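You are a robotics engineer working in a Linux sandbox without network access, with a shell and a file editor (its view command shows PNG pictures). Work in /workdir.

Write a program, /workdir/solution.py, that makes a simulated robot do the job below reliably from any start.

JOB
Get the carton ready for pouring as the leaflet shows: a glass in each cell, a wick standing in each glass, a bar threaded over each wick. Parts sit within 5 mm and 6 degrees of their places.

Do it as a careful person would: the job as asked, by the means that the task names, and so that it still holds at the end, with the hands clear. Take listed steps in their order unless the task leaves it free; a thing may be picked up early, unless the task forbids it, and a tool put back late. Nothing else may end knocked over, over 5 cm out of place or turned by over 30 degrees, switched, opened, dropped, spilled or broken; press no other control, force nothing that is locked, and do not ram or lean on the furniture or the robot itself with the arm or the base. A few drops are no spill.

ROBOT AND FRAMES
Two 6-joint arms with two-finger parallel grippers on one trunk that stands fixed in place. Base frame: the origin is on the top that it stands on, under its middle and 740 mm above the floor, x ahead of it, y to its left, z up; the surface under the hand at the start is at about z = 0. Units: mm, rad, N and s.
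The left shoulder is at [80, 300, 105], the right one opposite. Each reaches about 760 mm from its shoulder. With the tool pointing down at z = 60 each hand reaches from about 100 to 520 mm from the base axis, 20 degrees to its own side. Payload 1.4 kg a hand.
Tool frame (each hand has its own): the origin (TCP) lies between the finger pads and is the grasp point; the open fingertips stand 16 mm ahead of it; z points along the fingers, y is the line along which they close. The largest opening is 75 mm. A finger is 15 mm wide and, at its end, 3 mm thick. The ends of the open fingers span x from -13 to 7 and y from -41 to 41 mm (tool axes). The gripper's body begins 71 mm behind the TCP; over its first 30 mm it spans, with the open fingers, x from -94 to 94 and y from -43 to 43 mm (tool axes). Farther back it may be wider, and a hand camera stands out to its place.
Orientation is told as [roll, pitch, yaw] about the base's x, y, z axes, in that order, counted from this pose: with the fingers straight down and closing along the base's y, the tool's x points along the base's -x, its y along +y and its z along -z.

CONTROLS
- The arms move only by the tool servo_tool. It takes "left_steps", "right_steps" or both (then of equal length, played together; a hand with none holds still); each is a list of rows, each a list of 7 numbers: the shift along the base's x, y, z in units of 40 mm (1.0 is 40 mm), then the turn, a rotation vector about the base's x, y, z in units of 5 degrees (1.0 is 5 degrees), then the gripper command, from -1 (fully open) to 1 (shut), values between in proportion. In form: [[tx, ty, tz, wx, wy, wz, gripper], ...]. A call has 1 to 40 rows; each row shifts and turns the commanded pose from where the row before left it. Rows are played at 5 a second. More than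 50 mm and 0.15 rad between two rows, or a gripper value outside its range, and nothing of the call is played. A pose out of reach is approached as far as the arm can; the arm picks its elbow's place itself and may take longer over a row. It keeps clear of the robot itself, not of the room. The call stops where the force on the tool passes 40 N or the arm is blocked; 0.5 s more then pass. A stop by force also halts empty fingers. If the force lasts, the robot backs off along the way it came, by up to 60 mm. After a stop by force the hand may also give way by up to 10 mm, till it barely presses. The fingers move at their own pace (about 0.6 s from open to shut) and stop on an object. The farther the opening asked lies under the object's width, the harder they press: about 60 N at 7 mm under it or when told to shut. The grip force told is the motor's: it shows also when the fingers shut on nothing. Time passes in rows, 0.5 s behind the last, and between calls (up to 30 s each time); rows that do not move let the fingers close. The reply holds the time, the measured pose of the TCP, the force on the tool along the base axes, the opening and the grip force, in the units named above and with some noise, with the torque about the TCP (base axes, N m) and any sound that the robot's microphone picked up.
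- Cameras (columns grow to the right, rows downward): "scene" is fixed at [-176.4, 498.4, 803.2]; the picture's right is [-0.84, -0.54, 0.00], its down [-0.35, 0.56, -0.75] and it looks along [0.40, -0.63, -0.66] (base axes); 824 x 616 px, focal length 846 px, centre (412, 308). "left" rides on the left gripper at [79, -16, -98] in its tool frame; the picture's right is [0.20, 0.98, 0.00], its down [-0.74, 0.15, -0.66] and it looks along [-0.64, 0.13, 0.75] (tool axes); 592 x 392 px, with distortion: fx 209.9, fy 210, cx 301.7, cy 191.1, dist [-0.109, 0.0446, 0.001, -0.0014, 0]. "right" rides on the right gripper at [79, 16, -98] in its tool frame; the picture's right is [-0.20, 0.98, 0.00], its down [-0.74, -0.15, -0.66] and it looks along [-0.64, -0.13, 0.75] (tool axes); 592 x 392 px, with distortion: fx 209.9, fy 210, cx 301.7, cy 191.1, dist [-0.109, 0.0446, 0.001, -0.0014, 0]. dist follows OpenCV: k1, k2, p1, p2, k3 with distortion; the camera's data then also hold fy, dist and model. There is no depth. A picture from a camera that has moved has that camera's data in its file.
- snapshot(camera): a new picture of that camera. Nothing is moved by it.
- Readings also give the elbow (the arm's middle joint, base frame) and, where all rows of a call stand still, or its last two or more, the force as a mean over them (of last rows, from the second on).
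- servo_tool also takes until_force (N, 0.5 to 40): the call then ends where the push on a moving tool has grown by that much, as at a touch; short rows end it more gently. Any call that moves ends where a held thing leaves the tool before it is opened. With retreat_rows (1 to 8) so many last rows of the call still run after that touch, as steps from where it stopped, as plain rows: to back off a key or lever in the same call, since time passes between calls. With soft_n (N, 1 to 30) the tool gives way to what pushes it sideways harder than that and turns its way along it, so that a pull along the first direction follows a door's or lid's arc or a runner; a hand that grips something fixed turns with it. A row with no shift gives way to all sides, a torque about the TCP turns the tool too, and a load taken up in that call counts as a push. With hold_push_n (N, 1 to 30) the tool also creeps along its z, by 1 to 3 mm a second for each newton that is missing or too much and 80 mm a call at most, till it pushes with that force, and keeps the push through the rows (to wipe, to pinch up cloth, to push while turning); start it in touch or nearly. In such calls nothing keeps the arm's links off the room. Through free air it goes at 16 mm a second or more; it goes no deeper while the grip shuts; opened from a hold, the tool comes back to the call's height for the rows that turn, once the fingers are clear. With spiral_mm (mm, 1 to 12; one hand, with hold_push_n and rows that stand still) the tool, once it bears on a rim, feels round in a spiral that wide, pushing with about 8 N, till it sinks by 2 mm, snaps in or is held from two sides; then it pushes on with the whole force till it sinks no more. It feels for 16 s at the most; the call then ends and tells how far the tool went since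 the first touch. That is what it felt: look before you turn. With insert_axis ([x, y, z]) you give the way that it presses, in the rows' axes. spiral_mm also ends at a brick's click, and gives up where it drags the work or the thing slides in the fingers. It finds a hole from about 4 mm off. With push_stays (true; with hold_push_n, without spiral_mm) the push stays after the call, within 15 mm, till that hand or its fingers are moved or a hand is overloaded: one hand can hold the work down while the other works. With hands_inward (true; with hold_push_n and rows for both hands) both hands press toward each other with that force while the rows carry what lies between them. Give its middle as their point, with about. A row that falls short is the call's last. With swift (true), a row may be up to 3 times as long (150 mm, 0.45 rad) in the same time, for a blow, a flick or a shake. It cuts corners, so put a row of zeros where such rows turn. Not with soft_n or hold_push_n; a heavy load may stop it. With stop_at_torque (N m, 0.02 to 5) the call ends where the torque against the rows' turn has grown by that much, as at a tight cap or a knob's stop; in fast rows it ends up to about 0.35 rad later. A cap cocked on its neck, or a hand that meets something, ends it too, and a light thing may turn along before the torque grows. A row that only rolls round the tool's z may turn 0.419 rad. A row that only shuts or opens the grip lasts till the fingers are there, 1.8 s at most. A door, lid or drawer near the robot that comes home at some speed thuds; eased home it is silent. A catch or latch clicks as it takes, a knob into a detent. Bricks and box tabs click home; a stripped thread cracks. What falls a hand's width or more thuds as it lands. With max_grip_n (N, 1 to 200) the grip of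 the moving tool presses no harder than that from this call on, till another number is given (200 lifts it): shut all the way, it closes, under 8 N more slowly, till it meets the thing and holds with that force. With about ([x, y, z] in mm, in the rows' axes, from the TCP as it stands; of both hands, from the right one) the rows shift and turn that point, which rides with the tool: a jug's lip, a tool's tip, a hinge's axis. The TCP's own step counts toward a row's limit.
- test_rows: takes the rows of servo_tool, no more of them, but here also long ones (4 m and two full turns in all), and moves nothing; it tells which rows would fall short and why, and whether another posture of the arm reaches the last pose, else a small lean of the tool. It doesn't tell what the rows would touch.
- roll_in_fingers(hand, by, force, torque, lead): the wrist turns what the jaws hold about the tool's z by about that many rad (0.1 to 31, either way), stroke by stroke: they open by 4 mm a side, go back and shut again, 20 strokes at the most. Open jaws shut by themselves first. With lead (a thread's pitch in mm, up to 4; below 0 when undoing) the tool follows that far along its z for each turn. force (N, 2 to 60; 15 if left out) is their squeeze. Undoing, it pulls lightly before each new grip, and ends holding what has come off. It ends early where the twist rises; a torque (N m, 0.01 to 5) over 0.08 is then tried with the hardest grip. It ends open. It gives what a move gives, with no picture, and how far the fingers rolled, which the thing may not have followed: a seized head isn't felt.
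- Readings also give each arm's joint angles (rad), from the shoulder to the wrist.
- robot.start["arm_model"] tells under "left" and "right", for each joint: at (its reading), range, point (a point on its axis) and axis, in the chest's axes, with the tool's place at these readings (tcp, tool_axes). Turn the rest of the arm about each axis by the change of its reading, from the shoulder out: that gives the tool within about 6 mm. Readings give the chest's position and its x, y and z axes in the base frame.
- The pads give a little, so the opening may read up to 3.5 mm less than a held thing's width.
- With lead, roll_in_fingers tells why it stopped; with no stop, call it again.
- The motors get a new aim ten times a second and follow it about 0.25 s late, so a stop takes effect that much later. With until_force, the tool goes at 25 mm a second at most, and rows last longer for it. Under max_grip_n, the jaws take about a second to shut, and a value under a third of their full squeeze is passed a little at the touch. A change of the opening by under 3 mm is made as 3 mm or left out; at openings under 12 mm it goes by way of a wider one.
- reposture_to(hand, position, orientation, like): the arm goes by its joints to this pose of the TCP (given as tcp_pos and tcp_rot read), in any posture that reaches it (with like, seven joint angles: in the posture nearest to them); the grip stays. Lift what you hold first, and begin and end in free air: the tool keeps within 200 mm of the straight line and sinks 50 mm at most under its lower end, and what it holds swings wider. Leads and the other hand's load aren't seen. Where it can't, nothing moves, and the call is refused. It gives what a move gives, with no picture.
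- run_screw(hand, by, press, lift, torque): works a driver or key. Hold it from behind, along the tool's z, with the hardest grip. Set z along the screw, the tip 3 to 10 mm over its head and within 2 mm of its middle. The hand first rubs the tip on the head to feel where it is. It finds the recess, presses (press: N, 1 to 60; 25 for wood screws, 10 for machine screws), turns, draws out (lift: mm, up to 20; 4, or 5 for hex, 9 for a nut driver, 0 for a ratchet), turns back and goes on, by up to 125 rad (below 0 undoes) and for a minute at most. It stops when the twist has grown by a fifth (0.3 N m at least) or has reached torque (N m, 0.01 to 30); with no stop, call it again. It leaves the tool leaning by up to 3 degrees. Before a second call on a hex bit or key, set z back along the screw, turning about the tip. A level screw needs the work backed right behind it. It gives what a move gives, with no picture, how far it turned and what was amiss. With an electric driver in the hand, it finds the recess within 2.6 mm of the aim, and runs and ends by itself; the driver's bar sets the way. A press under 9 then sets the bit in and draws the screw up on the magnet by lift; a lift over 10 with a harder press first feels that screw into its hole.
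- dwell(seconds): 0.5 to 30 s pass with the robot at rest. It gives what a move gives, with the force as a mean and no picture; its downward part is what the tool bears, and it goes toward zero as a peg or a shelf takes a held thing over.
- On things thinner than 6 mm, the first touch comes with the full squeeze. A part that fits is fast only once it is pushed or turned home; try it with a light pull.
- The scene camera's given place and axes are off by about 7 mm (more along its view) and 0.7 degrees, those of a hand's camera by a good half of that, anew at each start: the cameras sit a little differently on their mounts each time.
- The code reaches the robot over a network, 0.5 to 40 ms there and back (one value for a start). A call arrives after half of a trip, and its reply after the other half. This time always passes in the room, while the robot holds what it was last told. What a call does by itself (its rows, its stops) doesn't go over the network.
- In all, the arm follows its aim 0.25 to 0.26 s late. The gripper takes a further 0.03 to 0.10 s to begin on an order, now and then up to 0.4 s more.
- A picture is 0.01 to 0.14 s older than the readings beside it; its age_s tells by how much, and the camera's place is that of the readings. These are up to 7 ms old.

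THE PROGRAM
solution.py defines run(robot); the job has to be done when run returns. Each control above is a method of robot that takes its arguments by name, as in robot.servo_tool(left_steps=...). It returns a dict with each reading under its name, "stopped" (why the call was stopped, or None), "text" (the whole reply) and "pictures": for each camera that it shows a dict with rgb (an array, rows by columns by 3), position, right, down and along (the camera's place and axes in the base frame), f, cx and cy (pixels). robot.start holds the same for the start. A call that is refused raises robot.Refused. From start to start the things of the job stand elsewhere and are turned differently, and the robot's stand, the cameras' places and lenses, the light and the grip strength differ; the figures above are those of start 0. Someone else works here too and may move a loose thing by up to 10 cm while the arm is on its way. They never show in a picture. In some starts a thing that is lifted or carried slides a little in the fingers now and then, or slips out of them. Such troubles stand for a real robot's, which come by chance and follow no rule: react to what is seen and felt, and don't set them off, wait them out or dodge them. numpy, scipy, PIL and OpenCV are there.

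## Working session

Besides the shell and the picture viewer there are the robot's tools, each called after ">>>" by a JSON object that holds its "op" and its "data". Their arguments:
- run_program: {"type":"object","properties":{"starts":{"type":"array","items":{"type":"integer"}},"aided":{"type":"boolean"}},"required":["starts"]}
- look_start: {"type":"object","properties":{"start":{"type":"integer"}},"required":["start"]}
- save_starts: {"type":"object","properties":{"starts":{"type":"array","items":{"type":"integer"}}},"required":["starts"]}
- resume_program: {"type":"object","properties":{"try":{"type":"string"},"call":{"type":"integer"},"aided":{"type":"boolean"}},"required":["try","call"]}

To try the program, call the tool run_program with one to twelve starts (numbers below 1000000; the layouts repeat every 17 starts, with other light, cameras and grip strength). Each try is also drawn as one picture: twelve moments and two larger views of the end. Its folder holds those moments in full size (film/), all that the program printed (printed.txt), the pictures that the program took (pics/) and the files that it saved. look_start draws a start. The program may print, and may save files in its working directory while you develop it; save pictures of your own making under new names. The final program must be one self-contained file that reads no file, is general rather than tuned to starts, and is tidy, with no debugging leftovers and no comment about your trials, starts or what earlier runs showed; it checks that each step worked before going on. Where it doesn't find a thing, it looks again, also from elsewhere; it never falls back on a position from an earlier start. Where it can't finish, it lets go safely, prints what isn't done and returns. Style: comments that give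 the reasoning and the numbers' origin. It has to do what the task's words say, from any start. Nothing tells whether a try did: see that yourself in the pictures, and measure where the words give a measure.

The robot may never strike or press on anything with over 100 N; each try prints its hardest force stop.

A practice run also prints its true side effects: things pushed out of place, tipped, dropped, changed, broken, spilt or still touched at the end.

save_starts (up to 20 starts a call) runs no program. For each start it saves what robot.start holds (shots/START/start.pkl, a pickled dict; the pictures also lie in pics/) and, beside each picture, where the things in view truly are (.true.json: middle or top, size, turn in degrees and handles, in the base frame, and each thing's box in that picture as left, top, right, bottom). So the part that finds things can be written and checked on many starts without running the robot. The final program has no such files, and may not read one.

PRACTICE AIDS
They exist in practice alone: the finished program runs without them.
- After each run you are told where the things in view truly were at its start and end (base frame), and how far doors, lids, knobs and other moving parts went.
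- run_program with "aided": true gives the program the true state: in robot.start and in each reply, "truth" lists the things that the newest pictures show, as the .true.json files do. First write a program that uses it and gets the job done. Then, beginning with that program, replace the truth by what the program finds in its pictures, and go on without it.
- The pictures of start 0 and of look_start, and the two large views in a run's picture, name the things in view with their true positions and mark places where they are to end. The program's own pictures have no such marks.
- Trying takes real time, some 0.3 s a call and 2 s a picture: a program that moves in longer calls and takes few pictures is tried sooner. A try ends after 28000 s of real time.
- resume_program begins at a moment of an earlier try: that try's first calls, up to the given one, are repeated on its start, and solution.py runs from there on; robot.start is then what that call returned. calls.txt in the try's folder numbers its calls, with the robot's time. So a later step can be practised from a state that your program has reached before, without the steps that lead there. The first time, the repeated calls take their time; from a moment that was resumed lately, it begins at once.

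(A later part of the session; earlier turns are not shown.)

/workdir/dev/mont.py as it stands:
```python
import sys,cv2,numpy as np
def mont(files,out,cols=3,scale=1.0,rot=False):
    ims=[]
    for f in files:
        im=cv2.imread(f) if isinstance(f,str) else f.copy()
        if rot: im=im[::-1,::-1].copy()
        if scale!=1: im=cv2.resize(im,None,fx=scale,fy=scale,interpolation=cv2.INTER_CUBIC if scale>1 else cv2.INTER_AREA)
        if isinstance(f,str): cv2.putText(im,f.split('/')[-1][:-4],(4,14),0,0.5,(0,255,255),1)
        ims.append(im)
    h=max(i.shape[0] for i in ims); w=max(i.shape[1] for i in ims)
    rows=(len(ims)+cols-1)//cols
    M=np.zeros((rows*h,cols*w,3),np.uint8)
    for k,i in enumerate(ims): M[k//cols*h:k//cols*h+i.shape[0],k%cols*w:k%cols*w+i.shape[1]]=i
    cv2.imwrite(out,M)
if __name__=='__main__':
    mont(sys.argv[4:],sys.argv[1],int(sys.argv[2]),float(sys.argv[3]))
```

```bash
cd /workdir; cat src/40_arm.py
```

```text
# ------------------------------------------------------------------------------------------------
# The arms
# ------------------------------------------------------------------------------------------------

JOINTS = [0, 1, 3, 4, 5, 6]                 # the third of the seven readings is no joint
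WIDEST = 75.0
TOOL_DOWN = np.diag([-1.0, 1.0, -1.0])

# A finger is a triangular plate, triangulated from its own camera at several openings.  By the
# tool's z: the x of its back edge, and its thickness at its front edge, which is at x = 7.2.
FINGER_Z = [-60, -49, -37, -22.5, -14, -4.5, 4, 10, 15.7]
FINGER_BACK = [-85, -70, -56, -40, -32, -23.3, -15.3, -10, -5]
FINGER_THICKNESS = [25, 20.4, 15.5, 9.6, 6.6, 4.7, 3.3, 2.5, 2]
FINGER_FRONT = 7.2


def finger_points(gap, side, spacing=7.0, top=-60):
    points = []
    for z in np.arange(FINGER_Z[-1], top - 1, -spacing):
        back, thickness = np.interp(z, FINGER_Z, FINGER_BACK), np.interp(z, FINGER_Z, FINGER_THICKNESS)
        across = np.linspace(back, FINGER_FRONT, 2 + int((FINGER_FRONT - back) / (2 * spacing)))
        points.append(grid(across, side * (gap / 2 + np.array([0, thickness])), [z]))
    return np.concatenate(points)


def finger_edges(gap):
    """The fingers' outline as their camera sees it: front outer edge, back inner edge and tip."""
    parts = []
    for side in (-1, 1):
        z = np.arange(-46, 11, 2.0)
        outer = np.stack([FINGER_FRONT + 0 * z, side * (gap / 2 + np.interp(z, FINGER_Z, FINGER_THICKNESS)), z], 1)
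        z = np.arange(-15, 11, 1.2)
        inner = np.stack([np.interp(z, FINGER_Z, FINGER_BACK), side * (gap / 2 + np.interp(z, [-17, 4], [1.4, 0.4])), z], 1)
        tip = grid([5.2], side * (gap / 2 + np.linspace(0.9, 1.3, 6)), [15.2])
        parts += [Edges(outer, np.gradient(outer, axis=0), side * Y, "light"),
                  Edges(inner, np.gradient(inner, axis=0), -side * Y, "light"), Edges(tip, Y, X + Z, "light")]
    return Edges.join(parts)


# The error model of an arm: (name, expected values, standard deviations), as found by fitting it
# to some hundred located pictures.
#   base     step of the whole arm, on top of the scene camera's idea of it
#   zero     offsets of the joints' readings
#   mount    step of the camera on the hand, in tool axes
#   sag      give of the joints per N m of weight
#   lean     play of the joints that the weight takes up
#   play     play of the joints that a change of direction takes up
ERRORS = [("base", [0, 0, -1, 0, -0.014, 0], [22, 18, 4, 0.006, 0.007, 0.025]),
          ("zero", [0] * 6, [0.01, 0.008, 0.02, 0.05, 0.025, 0.03]),
          ("mount", [0] * 6, [3.5, 3.5, 3.5, 0.006, 0.006, 0.006]),
          ("sag", [0, 0.0008, 0.001, 0.009, 0.01, 0], [1e-5, 0.0004, 0.002, 0.004, 0.004, 1e-5]),
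          ("lean", [0, 0, 0, 0.004, 0.001, 0], [1e-5, 0.001, 1e-5, 0.005, 0.002, 1e-5]),
          ("play", [0.0027, 0.001, 0.001, 0.0013, 0.0023, 0.005], [0.001, 0.0007, 0.001, 0.001, 0.0015, 0.005])]
EXPECTED_ERRORS = np.concatenate([row[1] for row in ERRORS])
ERROR_DEVIATIONS = np.concatenate([row[2] for row in ERRORS])
# What that model leaves unexplained in each joint.
JOINT_SCATTER = np.array([1.0, 0.7, 0.7, 1.0, 1.5, 2.5]) * 1e-3
# Rough masses (kg) of the links from the upper arm on; the fitted sag sets their scale.
LINK_MASSES = np.array([0.7, 1.0, 0.5, 0.4, 0.7])
# How far the command must lead each joint before it slides, and how far off it then comes to rest.
FRICTION = np.array([5.5, 16, 13, 11.5, 9, 9]) * 1e-3
LANDING_SCATTER = 2.5e-3


class Linkage:
    """Where an arm's tool truly is at given joint readings, learnt from located pictures."""

    def __init__(self, start, side, base):
        model = start["arm_model"][side]
        chest = frame_of(place=start["chest position"])
        self.zero_at = np.array(model["at"])[JOINTS]
        self.limits = np.array(model["range"])[JOINTS].T
        self.points = carried(chest, np.array(model["point"])[JOINTS])
        self.axes = unit(np.array(model["axis"])[JOINTS])
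        self.tool = chest @ axes_frame(model["tool_axes"], model["tcp"])
        picture = start["pictures"][side]
        camera = axes_frame([picture[name] for name in ("right", "down", "along")], picture["position"])
        self.given_mount = inverse(self.tool) @ camera
        self.given_base = base
        self.errors = EXPECTED_ERRORS.copy()
        self.doubt = np.diag(ERROR_DEVIATIONS ** 2)
        self.fixes = []
        self.mount_fix = None

    @property
    def base(self):
        """The robot's base in the board's frame, as this arm has it."""
        foot = frame_of(place=self.points[0])
        return self.given_base @ stepped(foot, self.errors[:6]) @ inverse(foot)

    @property
    def mount(self):
        return stepped(self.given_mount, self.errors[12:18])

    @property
    def play(self):
        return np.maximum(self.errors[30:], 1e-3)

    def chain(self, joints, base=np.eye(4)):
        """The tool's frame, and a point and the axis of each joint, for a faultless arm."""
        angles = joints - self.zero_at
        rotations = turn(angles[..., None] * self.axes)
        links = frame_of(rotations, self.points - np.einsum("...jab,jb->...ja", rotations, self.points))
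        frame, points, axes = np.broadcast_to(base, angles.shape[:-1] + (4, 4)), [], []
        for j in range(6):
            points.append(frame[..., :3, :3] @ self.points[j] + frame[..., :3, 3])
            axes.append(frame[..., :3, :3] @ self.axes[j])
            frame = frame @ links[..., j, :, :]
        return frame @ self.tool, np.stack(points, -2), np.stack(axes, -2)

    def joint_terms(self, joints, slack):
        """What sag, lean and play are multiplied with; slack is -1 to 1, by the way last turned."""
        tool, points, axes = self.chain(joints)
        hand = carried(tool, np.array([[-40.0, 0, -85]]))
        centres = np.concatenate([(points[..., 1:5, :] + points[..., 2:, :]) / 2, hand], -2)
        # Joint j bears the links from its own on.
        weights = np.triu(np.ones((6, 5)), -1) * LINK_MASSES * 9.81e-3
        lever = weights @ centres - weights.sum(1)[:, None] * points
        torque = (np.cross(lever, -Z) * axes).sum(-1)
        return torque, np.tanh(torque / 0.03), -slack + 0 * torque

    def true_chain(self, joints, slack=0):
        zero, sag, lean, play = self.errors[6:12], *self.errors[18:].reshape(3, 6)
        torque, side, lag = self.joint_terms(joints, slack)
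        return self.chain(joints + zero + sag * torque + lean * side + play * lag, self.base)

    @staticmethod
    def effects(points, axes, place):
        """The step at `place` per rad of each joint, as columns."""
        return np.swapaxes(np.concatenate([np.cross(axes, place[..., None, :] - points), axes], -1), -1, -2)

    def camera(self, joints, slack):
        """The camera's frame, its step per unit of each error, and the covariance of the rest."""
        tool, points, axes = self.true_chain(joints, slack)
        frame = tool @ self.mount
        effects = self.effects(points, axes, frame[..., :3, 3])
        whole = np.zeros(effects.shape)
        whole[..., :3, :3] = whole[..., 3:, 3:] = self.given_base[:3, :3]
        lever = frame[..., None, :3, 3] - points[..., :1, :]
        whole[..., :3, 3:] = np.swapaxes(np.cross(self.given_base[:3, :3].T, lever), -1, -2)
        mount = np.zeros(effects.shape)
        mount[..., :3, :3] = mount[..., 3:, 3:] = tool[..., :3, :3]
        terms = [effects * term[..., None, :] for term in self.joint_terms(joints, slack)]
        rest = (effects * JOINT_SCATTER ** 2) @ np.swapaxes(effects, -1, -2) + spread_of(0.25, 0.0007)
        return frame, np.concatenate([whole, effects, mount] + terms, -1), rest

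    def learn(self):
        """Fits the error model to all fixes; one that disagrees with the rest loses its weight."""
        if not self.fixes:
            return
        joints, slack, seen, information = map(np.array, zip(*self.fixes))
        for _ in range(3):
            frames, effects, rest = self.camera(joints, slack)
            weights = information - information @ np.linalg.solve(information + np.linalg.inv(rest), information)
            misses = step_between(frames, seen)
            squares = np.einsum("ni,nij,nj->n", misses, weights, misses)
            weights /= 1 + squares[:, None, None] / (3 * max(np.median(squares), 6))
            normal = np.diag(ERROR_DEVIATIONS ** -2) + np.einsum("nia,nib->ab", effects, weights @ effects)
            pull = ((EXPECTED_ERRORS - self.errors) / ERROR_DEVIATIONS ** 2
                    + np.einsum("nia,nij,nj->a", effects, weights, misses))
            if self.mount_fix:
                mount, weight = self.mount_fix
                normal[12:18, 12:18] += weight
                pull[12:18] += weight @ step_between(self.mount, mount)
            self.doubt = np.linalg.inv(normal)
            self.errors = self.errors + self.doubt @ pull

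    def solve(self, frames, seed=None):
        """Joint readings that bring the tool to these frames, and how far (rad) they stay from the
        joints' ends; that is negative where a frame is out of reach."""
        if seed is None:
            # Elbow up, hand down, and the arm turned toward the frame.
            way = (inverse(self.base) @ frames)[..., :3, 3] - self.points[0]
            seed = np.zeros(frames.shape[:-2] + (6,)) + [0, 0.3, 1.6, 0.9, np.pi / 2, 0]
            seed[..., 0] = np.arctan2(way[..., 1], way[..., 0]) * np.sign(self.axes[0, 2])
        joints = seed + np.zeros(frames.shape[:-2] + (6,))
        scale = np.array([1, 1, 1, 200, 200, 200])     # a rad weighs as much as 200 mm
        for _ in range(20):
            tool, points, axes = self.true_chain(joints)
            miss = step_between(tool, frames) * scale
            if np.abs(miss).max() < 0.02:
                break
            effects = self.effects(points, axes, tool[..., :3, 3]) * scale[:, None]
            back = np.swapaxes(effects, -1, -2)
            step = np.linalg.solve(back @ effects + 100 * np.eye(6), back @ miss[..., None])[..., 0]
            step /= np.maximum(np.abs(step).max(-1, keepdims=True) / 0.5, 1)
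            joints = np.clip(joints + step, *self.limits)
        return joints, np.where(length(miss) < 0.5, self.room(joints), -1.0)

    def room(self, joints):
        """How far (rad) the joints are from their ends.

        The true stops lie 0.035 rad beyond the told range, less the reading's offset.  The arm is
        straight at an elbow reading of 0.3; near that, a few mm of error in its reach make the
        elbow and wrist truly stand far from where they are read.
        """
        low, high = self.limits + [[-0.035], [0.035]] - self.errors[6:12]
        room = np.minimum(joints - np.maximum(low, self.limits[0]), np.minimum(high, self.limits[1]) - joints)
        bend = np.maximum(joints[..., 2] - 0.3, 0.01)
        return np.min([room.min(-1), bend - 0.28, high[3] - joints[..., 3] - 0.03 / bend], 0)


class Arm:
    """One arm with its gripper and camera: its state, and moves that allow for its friction."""

    def __init__(self, robot, side, base):
        self.robot, self.side = robot, side
        self.linkage = Linkage(robot.start, side, base)
        self.joints, self.slack = self.linkage.zero_at.copy(), np.zeros(6)
        self.read(robot.start)
        self.aim = self.linkage.chain(self.joints)[0]       # the pose last commanded
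        self.lead = np.array([-FRICTION, FRICTION])         # for turning down, and up
        self.grip = -1.0
        self.held = None                                    # the part in the fingers,
        self.hold = None                                    # and its frame in the tool's
        self.grey = (70, 70, 70)
        self.last_fix = None
        self.lens = View(robot.start["pictures"][side], np.eye(4))
        self.cover_hand(self.lens, inverse(self.linkage.mount), WIDEST)

    def read(self, reply):
        """Takes the joints from a reply; they are rounded to 0.1 degrees, the TCP is finer."""
        joints = np.array(reply[self.side + "_joint angles"])[JOINTS]
        told = frame_of(Rotation.from_euler("xyz", reply[self.side + "_tcp_rot"]).as_matrix() @ TOOL_DOWN,
                        reply[self.side + "_tcp_pos"])
        tool, points, axes = self.linkage.chain(joints)
        weight = 6e-4 / np.array([0.1] * 3 + [8e-4] * 3)
        effects = self.linkage.effects(points, axes, tool[:3, 3]) * weight[:, None]
        joints += np.linalg.solve(effects.T @ effects + np.eye(6), effects.T @ (step_between(tool, told) * weight))
        self.slack = np.clip(self.slack + (joints - self.joints) / self.linkage.play, -1, 1)
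        self.joints, self.gap = joints, reply[self.side + "_finger_gap"]

    def correction(self, place):
        """What the last picture showed beyond the error model; it holds near where it was taken."""
        if self.last_fix is None:
            return np.eye(4)
        modelled, seen = self.last_fix
        trust = np.exp(-(length(place - modelled[:3, 3]) / 120) ** 2)
        return stepped(modelled, trust * step_between(modelled, seen)) @ inverse(modelled)

    @property
    def tool(self):
        frame = self.linkage.true_chain(self.joints, self.slack)[0]
        return self.correction(frame[:3, 3]) @ frame

    def solve(self, frames):
        """Like Linkage.solve, for frames near the present one."""
        place = frames.reshape(-1, 4, 4)[-1, :3, 3]
        return self.linkage.solve(inverse(self.correction(place)) @ frames, self.joints)

    def send(self, rows, **options):
        reply = self.robot.servo_tool(**{self.side + "_steps": rows}, **options)
        self.read(reply)
        if reply["stopped"]:
            self.aim = self.linkage.chain(self.joints)[0]
            raise Trouble(f"the {self.side} arm stopped: {reply['stopped']}")

    def play_rows(self, commands):
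        """Plays these joint commands, one a row; rows too long for the controller are split."""
        rows = []
        for frame in self.linkage.chain(np.array(commands))[0]:
            step = step_between(self.aim, frame)
            parts = int(max(length(step[:3]) / 48, length(step[3:]) / 0.145)) + 1
            row = np.concatenate([step[:3] / 40, np.degrees(step[3:]) / 5]) / parts
            rows += [row.tolist() + [self.grip]] * parts
            self.aim = frame
        for first in range(0, len(rows), 40):
            self.send(rows[first:first + 40])

    def follow(self, path, pace):
        """Goes through these joint readings at about `pace` mm a row.

        A joint sticks until its command leads it by its friction.  So each joint that has to turn
        gets that lead at once, and loses it again at the end, so that it does not creep on.
        """
        knots = np.vstack([self.joints, path])
        tools = self.linkage.chain(knots)[0]
        spans = np.maximum(length(np.diff(tools[:, :3, 3], axis=0)), 250 * np.abs(np.diff(knots, axis=0)).max(1))
        marks = np.concatenate([[0], np.cumsum(spans + 1e-6)])
        # Half speed in the first and last row eases the start and the stop.
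        speeds = np.ones(int(marks[-1] / pace) + 2)
        speeds[[0, -1]] = 0.5
        times = np.concatenate([[0], np.cumsum(speeds)]) / speeds.sum() * marks[-1]
        wanted = np.stack([np.interp(times, marks, column) for column in knots.T], 1)
        ways = np.sign(np.diff(wanted, axis=0)) * (np.ptp(wanted, axis=0) > 1e-3)
        ways = np.vstack([ways[:1], ways, ways[-1:], 0 * ways[-1:]])
        wanted = np.vstack([wanted, wanted[-1], wanted[-1]])
        self.play_rows(wanted + self.lead.mean(0) + ways * np.diff(self.lead, axis=0) / 2)
        # The friction changes with the posture; what each joint fell short tells how.
        for j in np.flatnonzero(ways[-2]):
            self.lead[int(ways[-2, j] > 0), j] += 0.3 * np.clip(wanted[-1, j] - self.joints[j], -0.012, 0.012)

    def glide(self, goal, pace=6):
        """Moves the tool to a frame near by, along a straight line."""
        start = self.tool
        step = step_between(start, goal)
        shares = np.linspace(0, 1, 2 + int(length(step[:3]) / 10))[1:]
        path, room = self.solve(stepped(start, np.outer(shares, step)))
        if room.min() < 0:
            raise Trouble(f"the {self.side} arm cannot reach there")
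        self.follow(path, pace)

    def miss(self, goal, limits, point):
        """The step from a point of the tool to where it is in the goal frame, in multiples of the
        limits (level, in height, and in angle), and the largest of the three."""
        at = frame_of(place=point)
        miss = step_between(self.tool @ at, goal @ at) / np.repeat(limits, [2, 1, 3])
        return miss, max(length(miss[:2]), abs(miss[2]), length(miss[3:]))

    def settle(self, goal, limits, point=np.zeros(3)):
        """Brings a point of the tool to where it is in the goal frame, within the limits if it can.

        Every joint that moves comes to rest a little off, so each try turns only those that help
        more than that.
        """
        if self.miss(goal, (5, 5, 0.08), point)[1] > 1:
            self.glide(goal)
        scale = 1 / np.repeat(limits, [2, 1, 3])
        for _ in range(6):
            miss, worst = self.miss(goal, limits, point)
            if worst < 1:
                return
            at, (_, points, axes) = self.tool @ frame_of(place=point), self.linkage.true_chain(self.joints, self.slack)
            effects = self.linkage.effects(points, axes, at[:3, 3]) * scale[:, None]
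            choices = []
            for moving in list(itertools.product((False, True), repeat=6))[1:]:
                chosen, step = effects[:, list(moving)], np.zeros(6)
                step[list(moving)] = np.linalg.lstsq(chosen, miss, rcond=None)[0]
                cost = length(miss - effects @ step) ** 2 + (chosen ** 2).sum() * (0.5 * LANDING_SCATTER) ** 2
                choices.append((cost, step))
            step = min(choices, key=lambda choice: choice[0])[1]
            # A joint that reverses has to cross its play before the link follows.
            step += (np.sign(step) - self.slack) * self.linkage.play * (step != 0)
            self.follow([self.joints + step], 4)

    def lower(self, height, point):
        """Brings a point of the tool to this height by the shoulder alone.

        The other joints stay stuck, and near the shoulder's height its arc is all but plumb, so
        this is the truest way down that the arm has.
        """
        place, (_, points, axes) = carried(self.tool, point[None])[0], self.linkage.true_chain(self.joints)
        rise = self.linkage.effects(points, axes, place)[2, 1]
        self.follow([self.joints + np.eye(6)[1] * (height - place[2]) / rise], 3)

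    def open_to(self, gap, **options):
        """Works the fingers, and waits till they have come to rest."""
        grip = float(np.clip(1 - 2 * gap / WIDEST, -1, 1))
        if grip != self.grip:
            self.grip = grip
            for _ in range(4):
                before = self.gap
                self.send([[0] * 6 + [grip]], **options)
                if min(abs(self.gap - before), abs(self.gap - gap)) < 0.6:
                    break

    def body(self, joints, gap):
        """Balls (centres and radii) that enclose the hand, wrist and forearm at these readings."""
        tool, points, _ = self.linkage.true_chain(joints)
        camera = self.linkage.mount[:3, 3]
        fingers = np.concatenate([finger_points(gap, side) for side in (-1, 1)])
        # The slide under the fingers is 100 x 125 mm when open; the camera is a 20 mm cube on a rod.
        slide = grid(np.linspace(-82, -4, 5), np.linspace(-1, 1, 6) * max(38, gap / 2 + 14), [-70, -90])
        rod = np.linspace(camera + [6, 0, -7], [-15, 0, -135], 6)
        motor = grid([-44], [0], [-120, -150, -180])
        forearm = points[..., 3:4, :] + np.linspace(0, 1, 6)[:, None] * (points[..., 2:3, :] - points[..., 3:4, :])
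        centres = [carried(tool, np.concatenate([fingers, slide, rod, motor])), points[..., 4:5, :], forearm]
        # All but the fingers are padded by 4 mm.
        radii = np.repeat([0, 17, 22, 13, 40, 42, 46], [len(fingers), len(slide), 1, 5, 3, 1, 6])
        return np.concatenate(centres, -2), radii

    @property
    def shoulder(self):
        return self.linkage.true_chain(self.joints)[1][1]

    @property
    def column(self):
        """The arm's foot with the shoulder on it."""
        return Solid(self.linkage.base @ frame_of(place=self.linkage.points[0] * [1, 1, 0] + 75 * Z), (75, 52, 52), True)

    @property
    def solids(self):
        """The whole arm, roughly; the fingers come last."""
        tool, points, _ = self.linkage.true_chain(self.joints)
        links = [Solid(frame_of(turn(np.arccos(unit(b - a)[2]) * unit(np.cross(Z, b - a))), (a + b) / 2),
                       (length(b - a) / 2 + 50, 60, 60), True) for a, b in (points[1:3], points[2:4])]
        return [self.column, *links, Solid(tool @ frame_of(place=(0, 0, -130)), (95, 66, 70)),
                Solid(tool @ frame_of(place=(-30, 0, -22)), (50, 60, 38))]

    def raised(self, tools, height, pivots):
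        """These frames lifted and tipped as the shoulder alone would, but with the pivots going straight up.

        The wrist cannot bend enough to point straight down above z = 125; this way it need not.
        """
        way = (pivots - self.shoulder) * [1, 1, 0]
        height = np.asarray(height, float)[..., None]
        tipped = turn(np.cross(way, Z) * height / length(way)[..., None] ** 2)
        return frame_of(tipped, pivots + height * Z) @ frame_of(place=-pivots) @ tools

    def snapshot(self):
        """A new view from this hand, at the frame that the error model expects."""
        picture = self.robot.snapshot(camera=self.side)["pictures"][self.side]
        view = View(picture, self.linkage.camera(self.joints, self.slack)[0])
        view.joints, view.slack, view.gap = self.joints.copy(), self.slack.copy(), self.gap
        return view

    def cover_hand(self, view, tool, gap):
        view.covered[:] = 0
        # Until the fingers have been seen, the camera's 4 mm doubt shifts them by up to 14 px.
        margin = 2 if self.linkage.mount_fix else 14
        for side in (-1, 1):
            for top, bottom in ((-15, 16), (-60, -12)):
                points = finger_points(gap, side, 3.0, top)
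                view.cover(carried(tool, points[points[:, 2] < bottom]), margin)
        view.cover(carried(tool, grid([-94, 4], [-66, 66], [-57, -100])), margin)

    def locate(self, view, solids):
        """Locates one of this hand's views on the board, and learns from it; tells if it could."""
        linkage = self.linkage
        view.frame, effects, rest = linkage.camera(view.joints, view.slack)
        self.cover_hand(view, view.frame @ inverse(linkage.mount), view.gap)
        grey = board_grey(view)
        self.grey = self.grey if grey is None else grey
        view.balance(self.grey)
        fit = view.fit = locate_camera(view, effects @ linkage.doubt @ effects.T + 2 * rest, solids)
        if fit.good:
            linkage.fixes.append((view.joints, view.slack, fit.unbiased, fit.information))
            linkage.learn()
        view.tool = view.frame @ inverse(linkage.mount)
        self.last_fix = (linkage.true_chain(view.joints, view.slack)[0], view.tool) if fit.good else None
        return fit.good

    def find_fingers(self, views):
        """Measures the camera's place on the hand by the open fingers' outline in these views.

        The fingers are dark and stand still in the picture, so the brightest that each pixel ever
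        was shows them against a light ground.
        """
        linkage, view = self.linkage, views[-1]
        kept = view.frame, view.covered, view.channels
        grey = np.max([each.channels["grey"] for each in views], 0)
        view.channels, view.covered = {"light": np.minimum(grey, 1.8) ** 2.2 / 2.2}, 0 * view.covered
        edges = finger_edges(view.gap)
        dark = cv2.GaussianBlur(np.clip(1.4 - grey, -0.3, 0.3), (0, 0), 1.5)
        spread = np.diag(ERROR_DEVIATIONS[12:18] ** 2)

        def score(steps):
            mounts = inverse(stepped(linkage.given_mount, steps))
            inside, outside = (view.sample(dark, view.pixels(carried(mounts, edges.points + k * unit(edges.high))))
                               for k in (-1.5, 1.5))
            return (inside - outside).sum(1)

        def observe(frame, reach):
            view.frame = frame
            return [view.measure(edges, reach)]

        start = stepped(linkage.given_mount, climb(score, spread))
        fit = Fit(observe, linkage.given_mount, spread, (4, 3, 2, 2), start, camera=True)
        view.frame, view.covered, view.channels = kept
        self.finger_fit = fit
        if fit.share > 0.7:
            linkage.mount_fix = (fit.unbiased, fit.information)
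        return fit.share > 0.7
```

```bash
cd /workdir; cat dev/build.sh dev/wrap.py dev/cap.py dev/tv.py dev/tb.py dev/ed.py; ls runs; free -m; ps aux | head -20
```

```text
#!/bin/sh
# build.sh [dev]
cd /workdir
first=1; : > solution.py
for f in src/*.py; do
  python3 - "$f" >> solution.py <<'PY'
import sys
print(open(sys.argv[1]).read().rstrip()+"\n\n")
PY
done
python3 - <<'PY'
s=open('/workdir/solution.py').read().rstrip()+"\n"; open('/workdir/solution.py','w').write(s)
PY
[ "$1" = dev ] && cat dev/wrap.py >> solution.py
python3 -m py_compile solution.py && wc -l solution.py


# ---- development wrapper ----
import pickle, time, traceback
np.set_printoptions(precision=1, suppress=True, linewidth=200)
_run = run
TRACE = []
_print = print
def print(*a, **k):
    TRACE.append(' '.join(map(str, a)))
    if not TRACE[-1].startswith(('  ', 'Stock', 'glass [', 'wick [', 'bar [', 'glass to', 'wick to', 'bar to', 'Found')) or '!!' in TRACE[-1]: _print(TRACE[-1][:200])
class Logged:
    def __init__(s, robot):
        s.r = robot; s.start = robot.start; s.Refused = robot.Refused; s.log = [('start', {}, robot.start)]
        s.truth = robot.start.get('truth'); s.clock = 0
    def __getattr__(s, name):
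        def call(**k):
            r = getattr(s.r, name)(**k)
            keep = dict(r)
            if r.get('pictures'):
                keep['pictures'] = {c: dict(p, rgb=None, png=cv2.imencode('.png', np.asarray(p['rgb']))[1]) for c, p in r['pictures'].items()}
            s.log.append((name, k, keep)); s.clock = r.get('clock', s.clock)
            if name == 'snapshot': s.truth = (r.get('truth') or []) + (s.truth or [] if k['camera'] == 'scene' else [])
            if r.get('stopped'): print('  !! call', len(s.log) - 1, 'stopped:', r['stopped'])
            if 'sound' in r and r['sound']: print('  !! call', len(s.log) - 1, 'sound', r['sound'])
            return r
        return call
NAMES = {'glass': 'petal glass', 'wick': 'long wick', 'bar': 'centring bar'}
_fit = Part.track
VERBOSE = True
def fit_logged(self, view, *a, **k):
    self.merits = 0, 0
    before = self.frame.copy(); self.moved = False
    ok = _fit(self, view, *a, **k)
    if VERBOSE:
        T = [t for t in ROBOT.truth or [] if t['name'] == NAMES[str(self)]]
        C = [t for t in (ROBOT.truth or []) + (ROBOT.start.get('truth') or []) if t['name'] == 'pouring carton']
        txt = ''
        if T and C:
            P = np.array([t['centre'] for t in T]) - np.array(C[0]['centre']) * [1, 1, 0]; i = np.argmin(length(P - self.place))
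            txt = 'err %s true tilt %d yaw %d' % (self.place - P[i], T[i]['tilt'], T[i]['yaw'])
        TRACE.append('    #%d %s %s %.2f (%.2f %.2f) at %s moved %s tilt %.0f yaw %.0f %s' % (len(ROBOT.log) - 1, self, ('MOVED' if self.moved else 'ok') if ok else 'LOST', self.share, *self.merits, self.place, self.place - before[:3, 3], np.degrees(tilt_of(self.frame)), np.degrees(heading_of(self.frame)), txt))
    return ok
Part.track = fit_logged
_settle = Arm.settle
def settle_logged(self, goal, limits, point=np.zeros(3)):
    n = len(ROBOT.log); m0 = self.miss(goal, (1, 1, .01), point)[0]
    _settle(self, goal, limits, point)
    m, w = self.miss(goal, limits, point)
    TRACE.append('      settle %s calls %d from %s to %s worst %.1f' % (limits, len(ROBOT.log) - n, m0, self.miss(goal, (1, 1, .01), point)[0], w))
Arm.settle = settle_logged
def run(robot):
    global ROBOT
    ROBOT = Logged(robot); t = time.process_time()
    try: _run(ROBOT)
    except Exception: TRACE.append(traceback.format_exc()); _print(TRACE[-1][-600:])
    finally:
        print('calls', len(ROBOT.log), 'pictures', sum(l[0] == 'snapshot' for l in ROBOT.log), 'clock', ROBOT.clock, 'cpu %.0f' % (time.process_time() - t))
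        if 'Replay' not in type(robot).__name__:
            pickle.dump(ROBOT.log, open('log.pkl', 'wb')); open('trace.txt', 'w').write('\n'.join(TRACE) + '\n')
# replays a run's log through that run's own solution.py and saves every Part.track call's inputs
import sys,pickle,os,resource,cv2,numpy as np
run=sys.argv[1]; d='/workdir/runs/'+run
G={'__name__':'sol'}; exec(compile(open(d+'/solution.py').read(),'sol','exec'),G)
L=pickle.load(open(d+'/log.pkl','rb'))
class Replay:
    class Refused(Exception): pass
    def __init__(s): s.start=L[0][2]; s.i=0
    def __getattr__(s,name):
        def call(**k):
            s.i+=1; n,kk,r=L[s.i]; assert n==name,(s.i,n,name)
            if r.get('pictures'): r=dict(r,pictures={c:dict(p,rgb=cv2.imdecode(p['png'],1)) for c,p in r['pictures'].items()})
            return r
        return call
R=Replay(); OUT=[]
Part=G['Part']; old=Part.track
ob=G['View'].balance
def bal(self,grey): self.grey=np.array(grey); ob(self,grey)
G['View'].balance=bal
def track(self,views,slack,solids,blur=0.3):
    n0=R.i-len(views)+1
    vs=[dict(pic=next(iter(L[n0+i][2]['pictures'].values())),frame=v.frame.copy(),covered=np.packbits(v.covered),grey=v.grey) for i,v in enumerate(views)]
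    rec=dict(vs[0],others=vs[1:],n=n0,kind=type(self).__name__,tool=views[0].tool,before=self.frame.copy(),spread=self.spread.copy(),slack=slack,blur=blur,solids=[(s.frame,s.size,s.cone,s.wall) for s in solids],truth=sum((L[n0+i][2].get('truth') or [] for i in range(len(views))),[]),located=views[0].located)
    ok=old(self,views,slack,solids,blur); rec.update(ok=ok,after=self.frame.copy(),share=self.share); OUT.append(rec); return ok
SEEKS=[]; oldseek=G['Room'].seek
def seek(self,views,low,high):
    SEEKS.append(dict(n=R.i,low=low,high=high,leaflet=(self.leaflet.frame,self.leaflet.size),known=[(type(p).__name__,p.frame.copy()) for p in self.parts],truth=sum((L[v.n][2].get('truth') or [] for v in views),[]),
        views=[dict(pic=next(iter(L[v.n][2]['pictures'].values())),frame=v.frame.copy(),covered=np.packbits(v.covered),grey=v.grey,tool=v.tool,n=v.n) for v in views]))
    oldseek(self,views,low,high)
G['Room'].seek=seek
oldsnap=G['Arm'].snapshot
def snap(self): v=oldsnap(self); v.n=R.i; return v
G['Arm'].snapshot=snap
Part.track=track
G['run'](R)
C=[t['centre'] for n,k,r in L for t in r.get('truth') or [] if t['name']=='pouring carton']
pickle.dump(SEEKS,open(d+'/seeks.pkl','wb'))
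pickle.dump((OUT,np.array(C[0])*[1,1,0] if C else None),open(d+'/tracks.pkl','wb')); print(run,len(OUT),'peak MB',resource.getrusage(0).ru_maxrss/1024)
exec(open('/workdir/dev/tb.py').read()); exec(open('/workdir/dev/relog.py').read().split("def crop")[1].join(["def crop",""]))
size=int(sys.argv[1]); cols=int(sys.argv[2]); ims=[]; C={}
for a in sys.argv[3:]:
    run,n=a.split(':')
    if run not in C: C[run]=records(run)
    r=[r for r in C[run] if r['n']==int(n)][-1]; v,s=viewof(r)
    for w in [v]+v.others*bool(os.environ.get('S')):
        z=size if w is v else size//2
        ims.append(crop(w,r['after'][:3,3],z,1100/cols/z,[globals()[r['kind']](r['after'])]*(not os.environ.get('N'))))
mont(ims,'pics/a.png',cols)
# tracker benchmark helpers
exec(open('/workdir/dev/load.py').read())
NAMES={'Glass':'petal glass','Wick':'long wick','Bar':'centring bar'}
def records(run):
    R,o=pickle.load(open('/workdir/runs/'+run+'/tracks.pkl','rb'))
    for r in R:
        r['run']=run; T=[t for t in r['truth'] or [] if t['name']==NAMES[r['kind']]]
        r['true']=None
        if T:
            P=np.array([t['centre'] for t in T])-o; i=np.argmin(length(P-r['after'][:3,3]))
            if length(P[i]-r['after'][:3,3])<30: r['true']=P[i]; r['tyaw']=np.radians(T[i]['yaw']); r['ttilt']=np.radians(T[i]['tilt'])
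        r['held']=r['blur']<0.2
    return R
def viewof(r):
    v=View(dict(r['pic'],rgb=cv2.imdecode(r['pic']['png'],1)),r['frame']); v.covered=np.unpackbits(r['covered']).reshape(v.covered.shape); v.balance(r['grey']); v.tool=r['tool']; v.n=r['n']
    v.others=[viewof(dict(o,tool=None,n=r['n']+1))[0] for o in r.get('others',[])]
    return v,[Solid(*s) for s in r.get('solids',[])]
def edit(p,*pairs):
    s=open(p).read()
    for a,b in pairs:
        if isinstance(a,tuple):
            i=s.index(a[0]); j=s.index(a[1],i) if a[1] else len(s); s=s[:i]+b+s[j:]
        else:
            assert s.count(a)==1,(p,a,s.count(a)); s=s.replace(a,b)
    open(p,'w').write(s)
002_start0
003_start0
003_start11
003_start2
003_start9
004_start0
004_start11
004_start2
005_start0
006_start0
006_start1
006_start3
006_start4
006_start5
006_start6
007_start5
008_start5
009_start5
010_start0
010_start5
011_start5
012_start2
012_start7
012_start8
012_start9
013_start10
013_start11
013_start16
013_start5
013_start9
014_start11
014_start12
014_start13
014_start14
014_start16
014_start3
               total        used        free      shared  buff/cache   available
Mem:            3984         362        2908          13         950        3622
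Swap:              0           0           0
USER       PID %CPU %MEM    VSZ   RSS TTY      STAT START   TIME COMMAND
root         1  0.5  0.3  66120 13832 ?        S<Ll Dec27   1:05 /process_api --firecracker-init --addr 0.0.0.0:2024 --max-ws-buffer-size 32768 --block-local-connections --log-vsock-port 5002 --control-vsock-port 5001 --listen-vsock-port 2024 --tcp-readiness-only --auth-required
root         2  0.0  0.0      0     0 ?        S    Dec27   0:00 [kthreadd]
root         3  0.0  0.0      0     0 ?        S    Dec27   0:00 [pool_workqueue_release]
root         4  0.0  0.0      0     0 ?        I<   Dec27   0:00 [kworker/R-rcu_gp]
root         5  0.0  0.0      0     0 ?        I<   Dec27   0:00 [kworker/R-sync_wq]
root         6  0.0  0.0      0     0 ?        I<   Dec27   0:00 [kworker/R-kvfree_rcu_reclaim]
root         7  0.0  0.0      0     0 ?        I<   Dec27   0:00 [kworker/R-slub_flushwq]
root         8  0.0  0.0      0     0 ?        I<   Dec27   0:00 [kworker/R-netns]
root        10  0.0  0.0      0     0 ?        I<   Dec27   0:00 [kworker/0:0H-kblockd]
root        13  0.0  0.0      0     0 ?        I<   Dec27   0:00 [kworker/R-mm_percpu_wq]
root        14  0.0  0.0      0     0 ?        S    Dec27   0:00 [ksoftirqd/0]
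root        15  0.0  0.0      0     0 ?        I    Dec27   0:01 [rcu_preempt]
root        16  0.0  0.0      0     0 ?        S    Dec27   0:00 [rcu_exp_par_gp_kthread_worker/0]
root        17  0.0  0.0      0     0 ?        S    Dec27   0:00 [rcu_exp_gp_kthread_worker]
root        18  0.0  0.0      0     0 ?        S    Dec27   0:00 [migration/0]
root        19  0.0  0.0      0     0 ?        I<   Dec27   0:00 [kworker/R-vmap_drain]
root        20  0.0  0.0      0     0 ?        I<   Dec27   0:00 [kworker/R-vmap_drain_helpers]
root        21  0.0  0.0      0     0 ?        S    Dec27   0:00 [cpuhp/0]
root        22  0.0  0.0      0     0 ?        S    Dec27   0:00 [cpuhp/1]
```

```bash
cd /workdir; export OMP_NUM_THREADS=1; pkill -f mem.log; cat dev/load.py; sed -n 1,80p dev/relog.py; S=1 python3 dev/tv.py 200 4 014_start3:124 014_start3:148 014_start14:181 014_start16:37 014_start16:139
```

```text
import sys,pickle,time,json,glob,os
sys.path.insert(0,'/workdir/dev')
for f in sorted(glob.glob('/workdir/src/*.py')):
    exec(compile(open(f).read(),f,'exec'))
np.set_printoptions(precision=1,suppress=True,linewidth=200)
from mont import mont
class Fake:
    def __init__(s,start): s.start=start; s.next=None
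    def snapshot(s,camera): return s.next
def cached(run):
    D,things,o=pickle.load(open('/workdir/runs/'+run+'/views.pkl','rb')); V=[]
    for d in D:
        if d['grey'] is None: continue
        v=View(d['pic'],d['frame']); v.covered=d['covered']; v.side=d['side']; v.tool=d['tool']; v.grey=d['grey']; v.balance(v.grey); V.append(v)
    return V,things,o
RUNS=('003_start0','003_start2','003_start9','003_start11')
exec(open('/workdir/dev/load.py').read())
NAMED={'petal glass':Glass,'long wick':Wick,'centring bar':Bar}
def readlog(run):
    L=pickle.load(open('/workdir/runs/'+run+'/log.pkl','rb'))
    for n,k,r in L[1:]:
        for p in (r.get('pictures') or {}).values():
            if p.get('rgb') is None: p['rgb']=cv2.imdecode(p.pop('png'),1)
    return L
def truth_parts(truth,o):
    return [NAMED[t['name']](spun(np.radians(t['yaw']),np.array(t['centre'])-o)) for t in truth or [] if t['name'] in NAMED]
def relog(run):
    """views by call number, located"""
    f='/workdir/runs/'+run+'/relog.pkl'
    if os.path.exists(f): D,o=pickle.load(open(f,'rb'))
    else:
        L=readlog(run); st=L[0][2]; sv,base=find_board(st['pictures']['scene'])
        C=[t['centre'] for n,k,r in L for t in r.get('truth') or [] if t['name']=='pouring carton']
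        o=np.array(C[0])*[1,1,0] if C else inverse(base)[:3,3]*[1,1,0]
        R=Fake(st); arms={s:Arm(R,s,base) for s in ('left','right')}; own={'left':[],'right':[]}; D={}
        for i,(n,k,r) in enumerate(L):
            if i and 'left_tcp_pos' in r:
                for a in arms.values(): a.read(r)
            if n=='snapshot' and k['camera']!='scene':
                a=arms[k['camera']]; R.next=r; v=a.snapshot(); e=v.frame
                ok=a.locate(v,[s for p in truth_parts(r.get('truth'),o) for s in p.solids]); own[a.side].append(v)
                if len(own[a.side])==8:
                    a.find_fingers(own[a.side])
                    for w in own[a.side]*2: a.locate(w,[])
                own[a.side]=own[a.side][:9]
                D[i]=dict(pic=r['pictures'][a.side],frame=v.frame,covered=v.covered,side=a.side,tool=v.tool,grey=a.grey,truth=r.get('truth'),located=ok,gap=v.gap,expected=e,count=v.fit.count,share=v.fit.share,spread=v.fit.spread,joints=v.joints)
        pickle.dump((D,o),open(f,'wb'))
    class Lazy(dict):
        def __missing__(s,i):
            d=D[i]; v=View(d['pic'],d['frame']); v.__dict__.update({k:x for k,x in d.items() if k!='pic'}); v.balance(v.grey); v.n=i; v.parts=truth_parts(v.truth,o); return v
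    V=Lazy(); V.ids=sorted(D); V.D=D
    return V,o
def crop(v,at,size=150,scale=3,parts=(),chan=None):
    px=v.project(np.asarray(at,float)); px=np.round(px)
    src=v.rgb[...,::-1].copy() if chan is None else cv2.cvtColor(np.clip(chan*255,0,255).astype(np.uint8),cv2.COLOR_GRAY2BGR)
    im=cv2.resize(cv2.getRectSubPix(src,(size+1,size+1),tuple(map(float,px))),None,fx=scale,fy=scale,interpolation=cv2.INTER_CUBIC)
    for p in parts:
        for e in p.edges(carried(inverse(p.frame),v.eye[None])[0]):
            for q in v.project(carried(p.frame,e.points)):
                q=(q-px+size/2+.5)*scale-.5; cv2.circle(im,(int(round(q[0])),int(round(q[1]))),1,(0,0,255),-1)
    im=im[::-1,::-1].copy() if v.focal[0]<500 else im; cv2.putText(im,str(getattr(v,'n','')),(4,16),0,.55,(0,255,255),1); return imTraceback (most recent call last):
  File "/workdir/dev/tv.py", line 6, in <module>
    r=[r for r in C[run] if r['n']==int(n)][-1]; v,s=viewof(r)
      ~~~~~~~~~~~~~~~~~~~~~~~~~~~~~~~~~~~~~^^^^
IndexError: list index out of range
```

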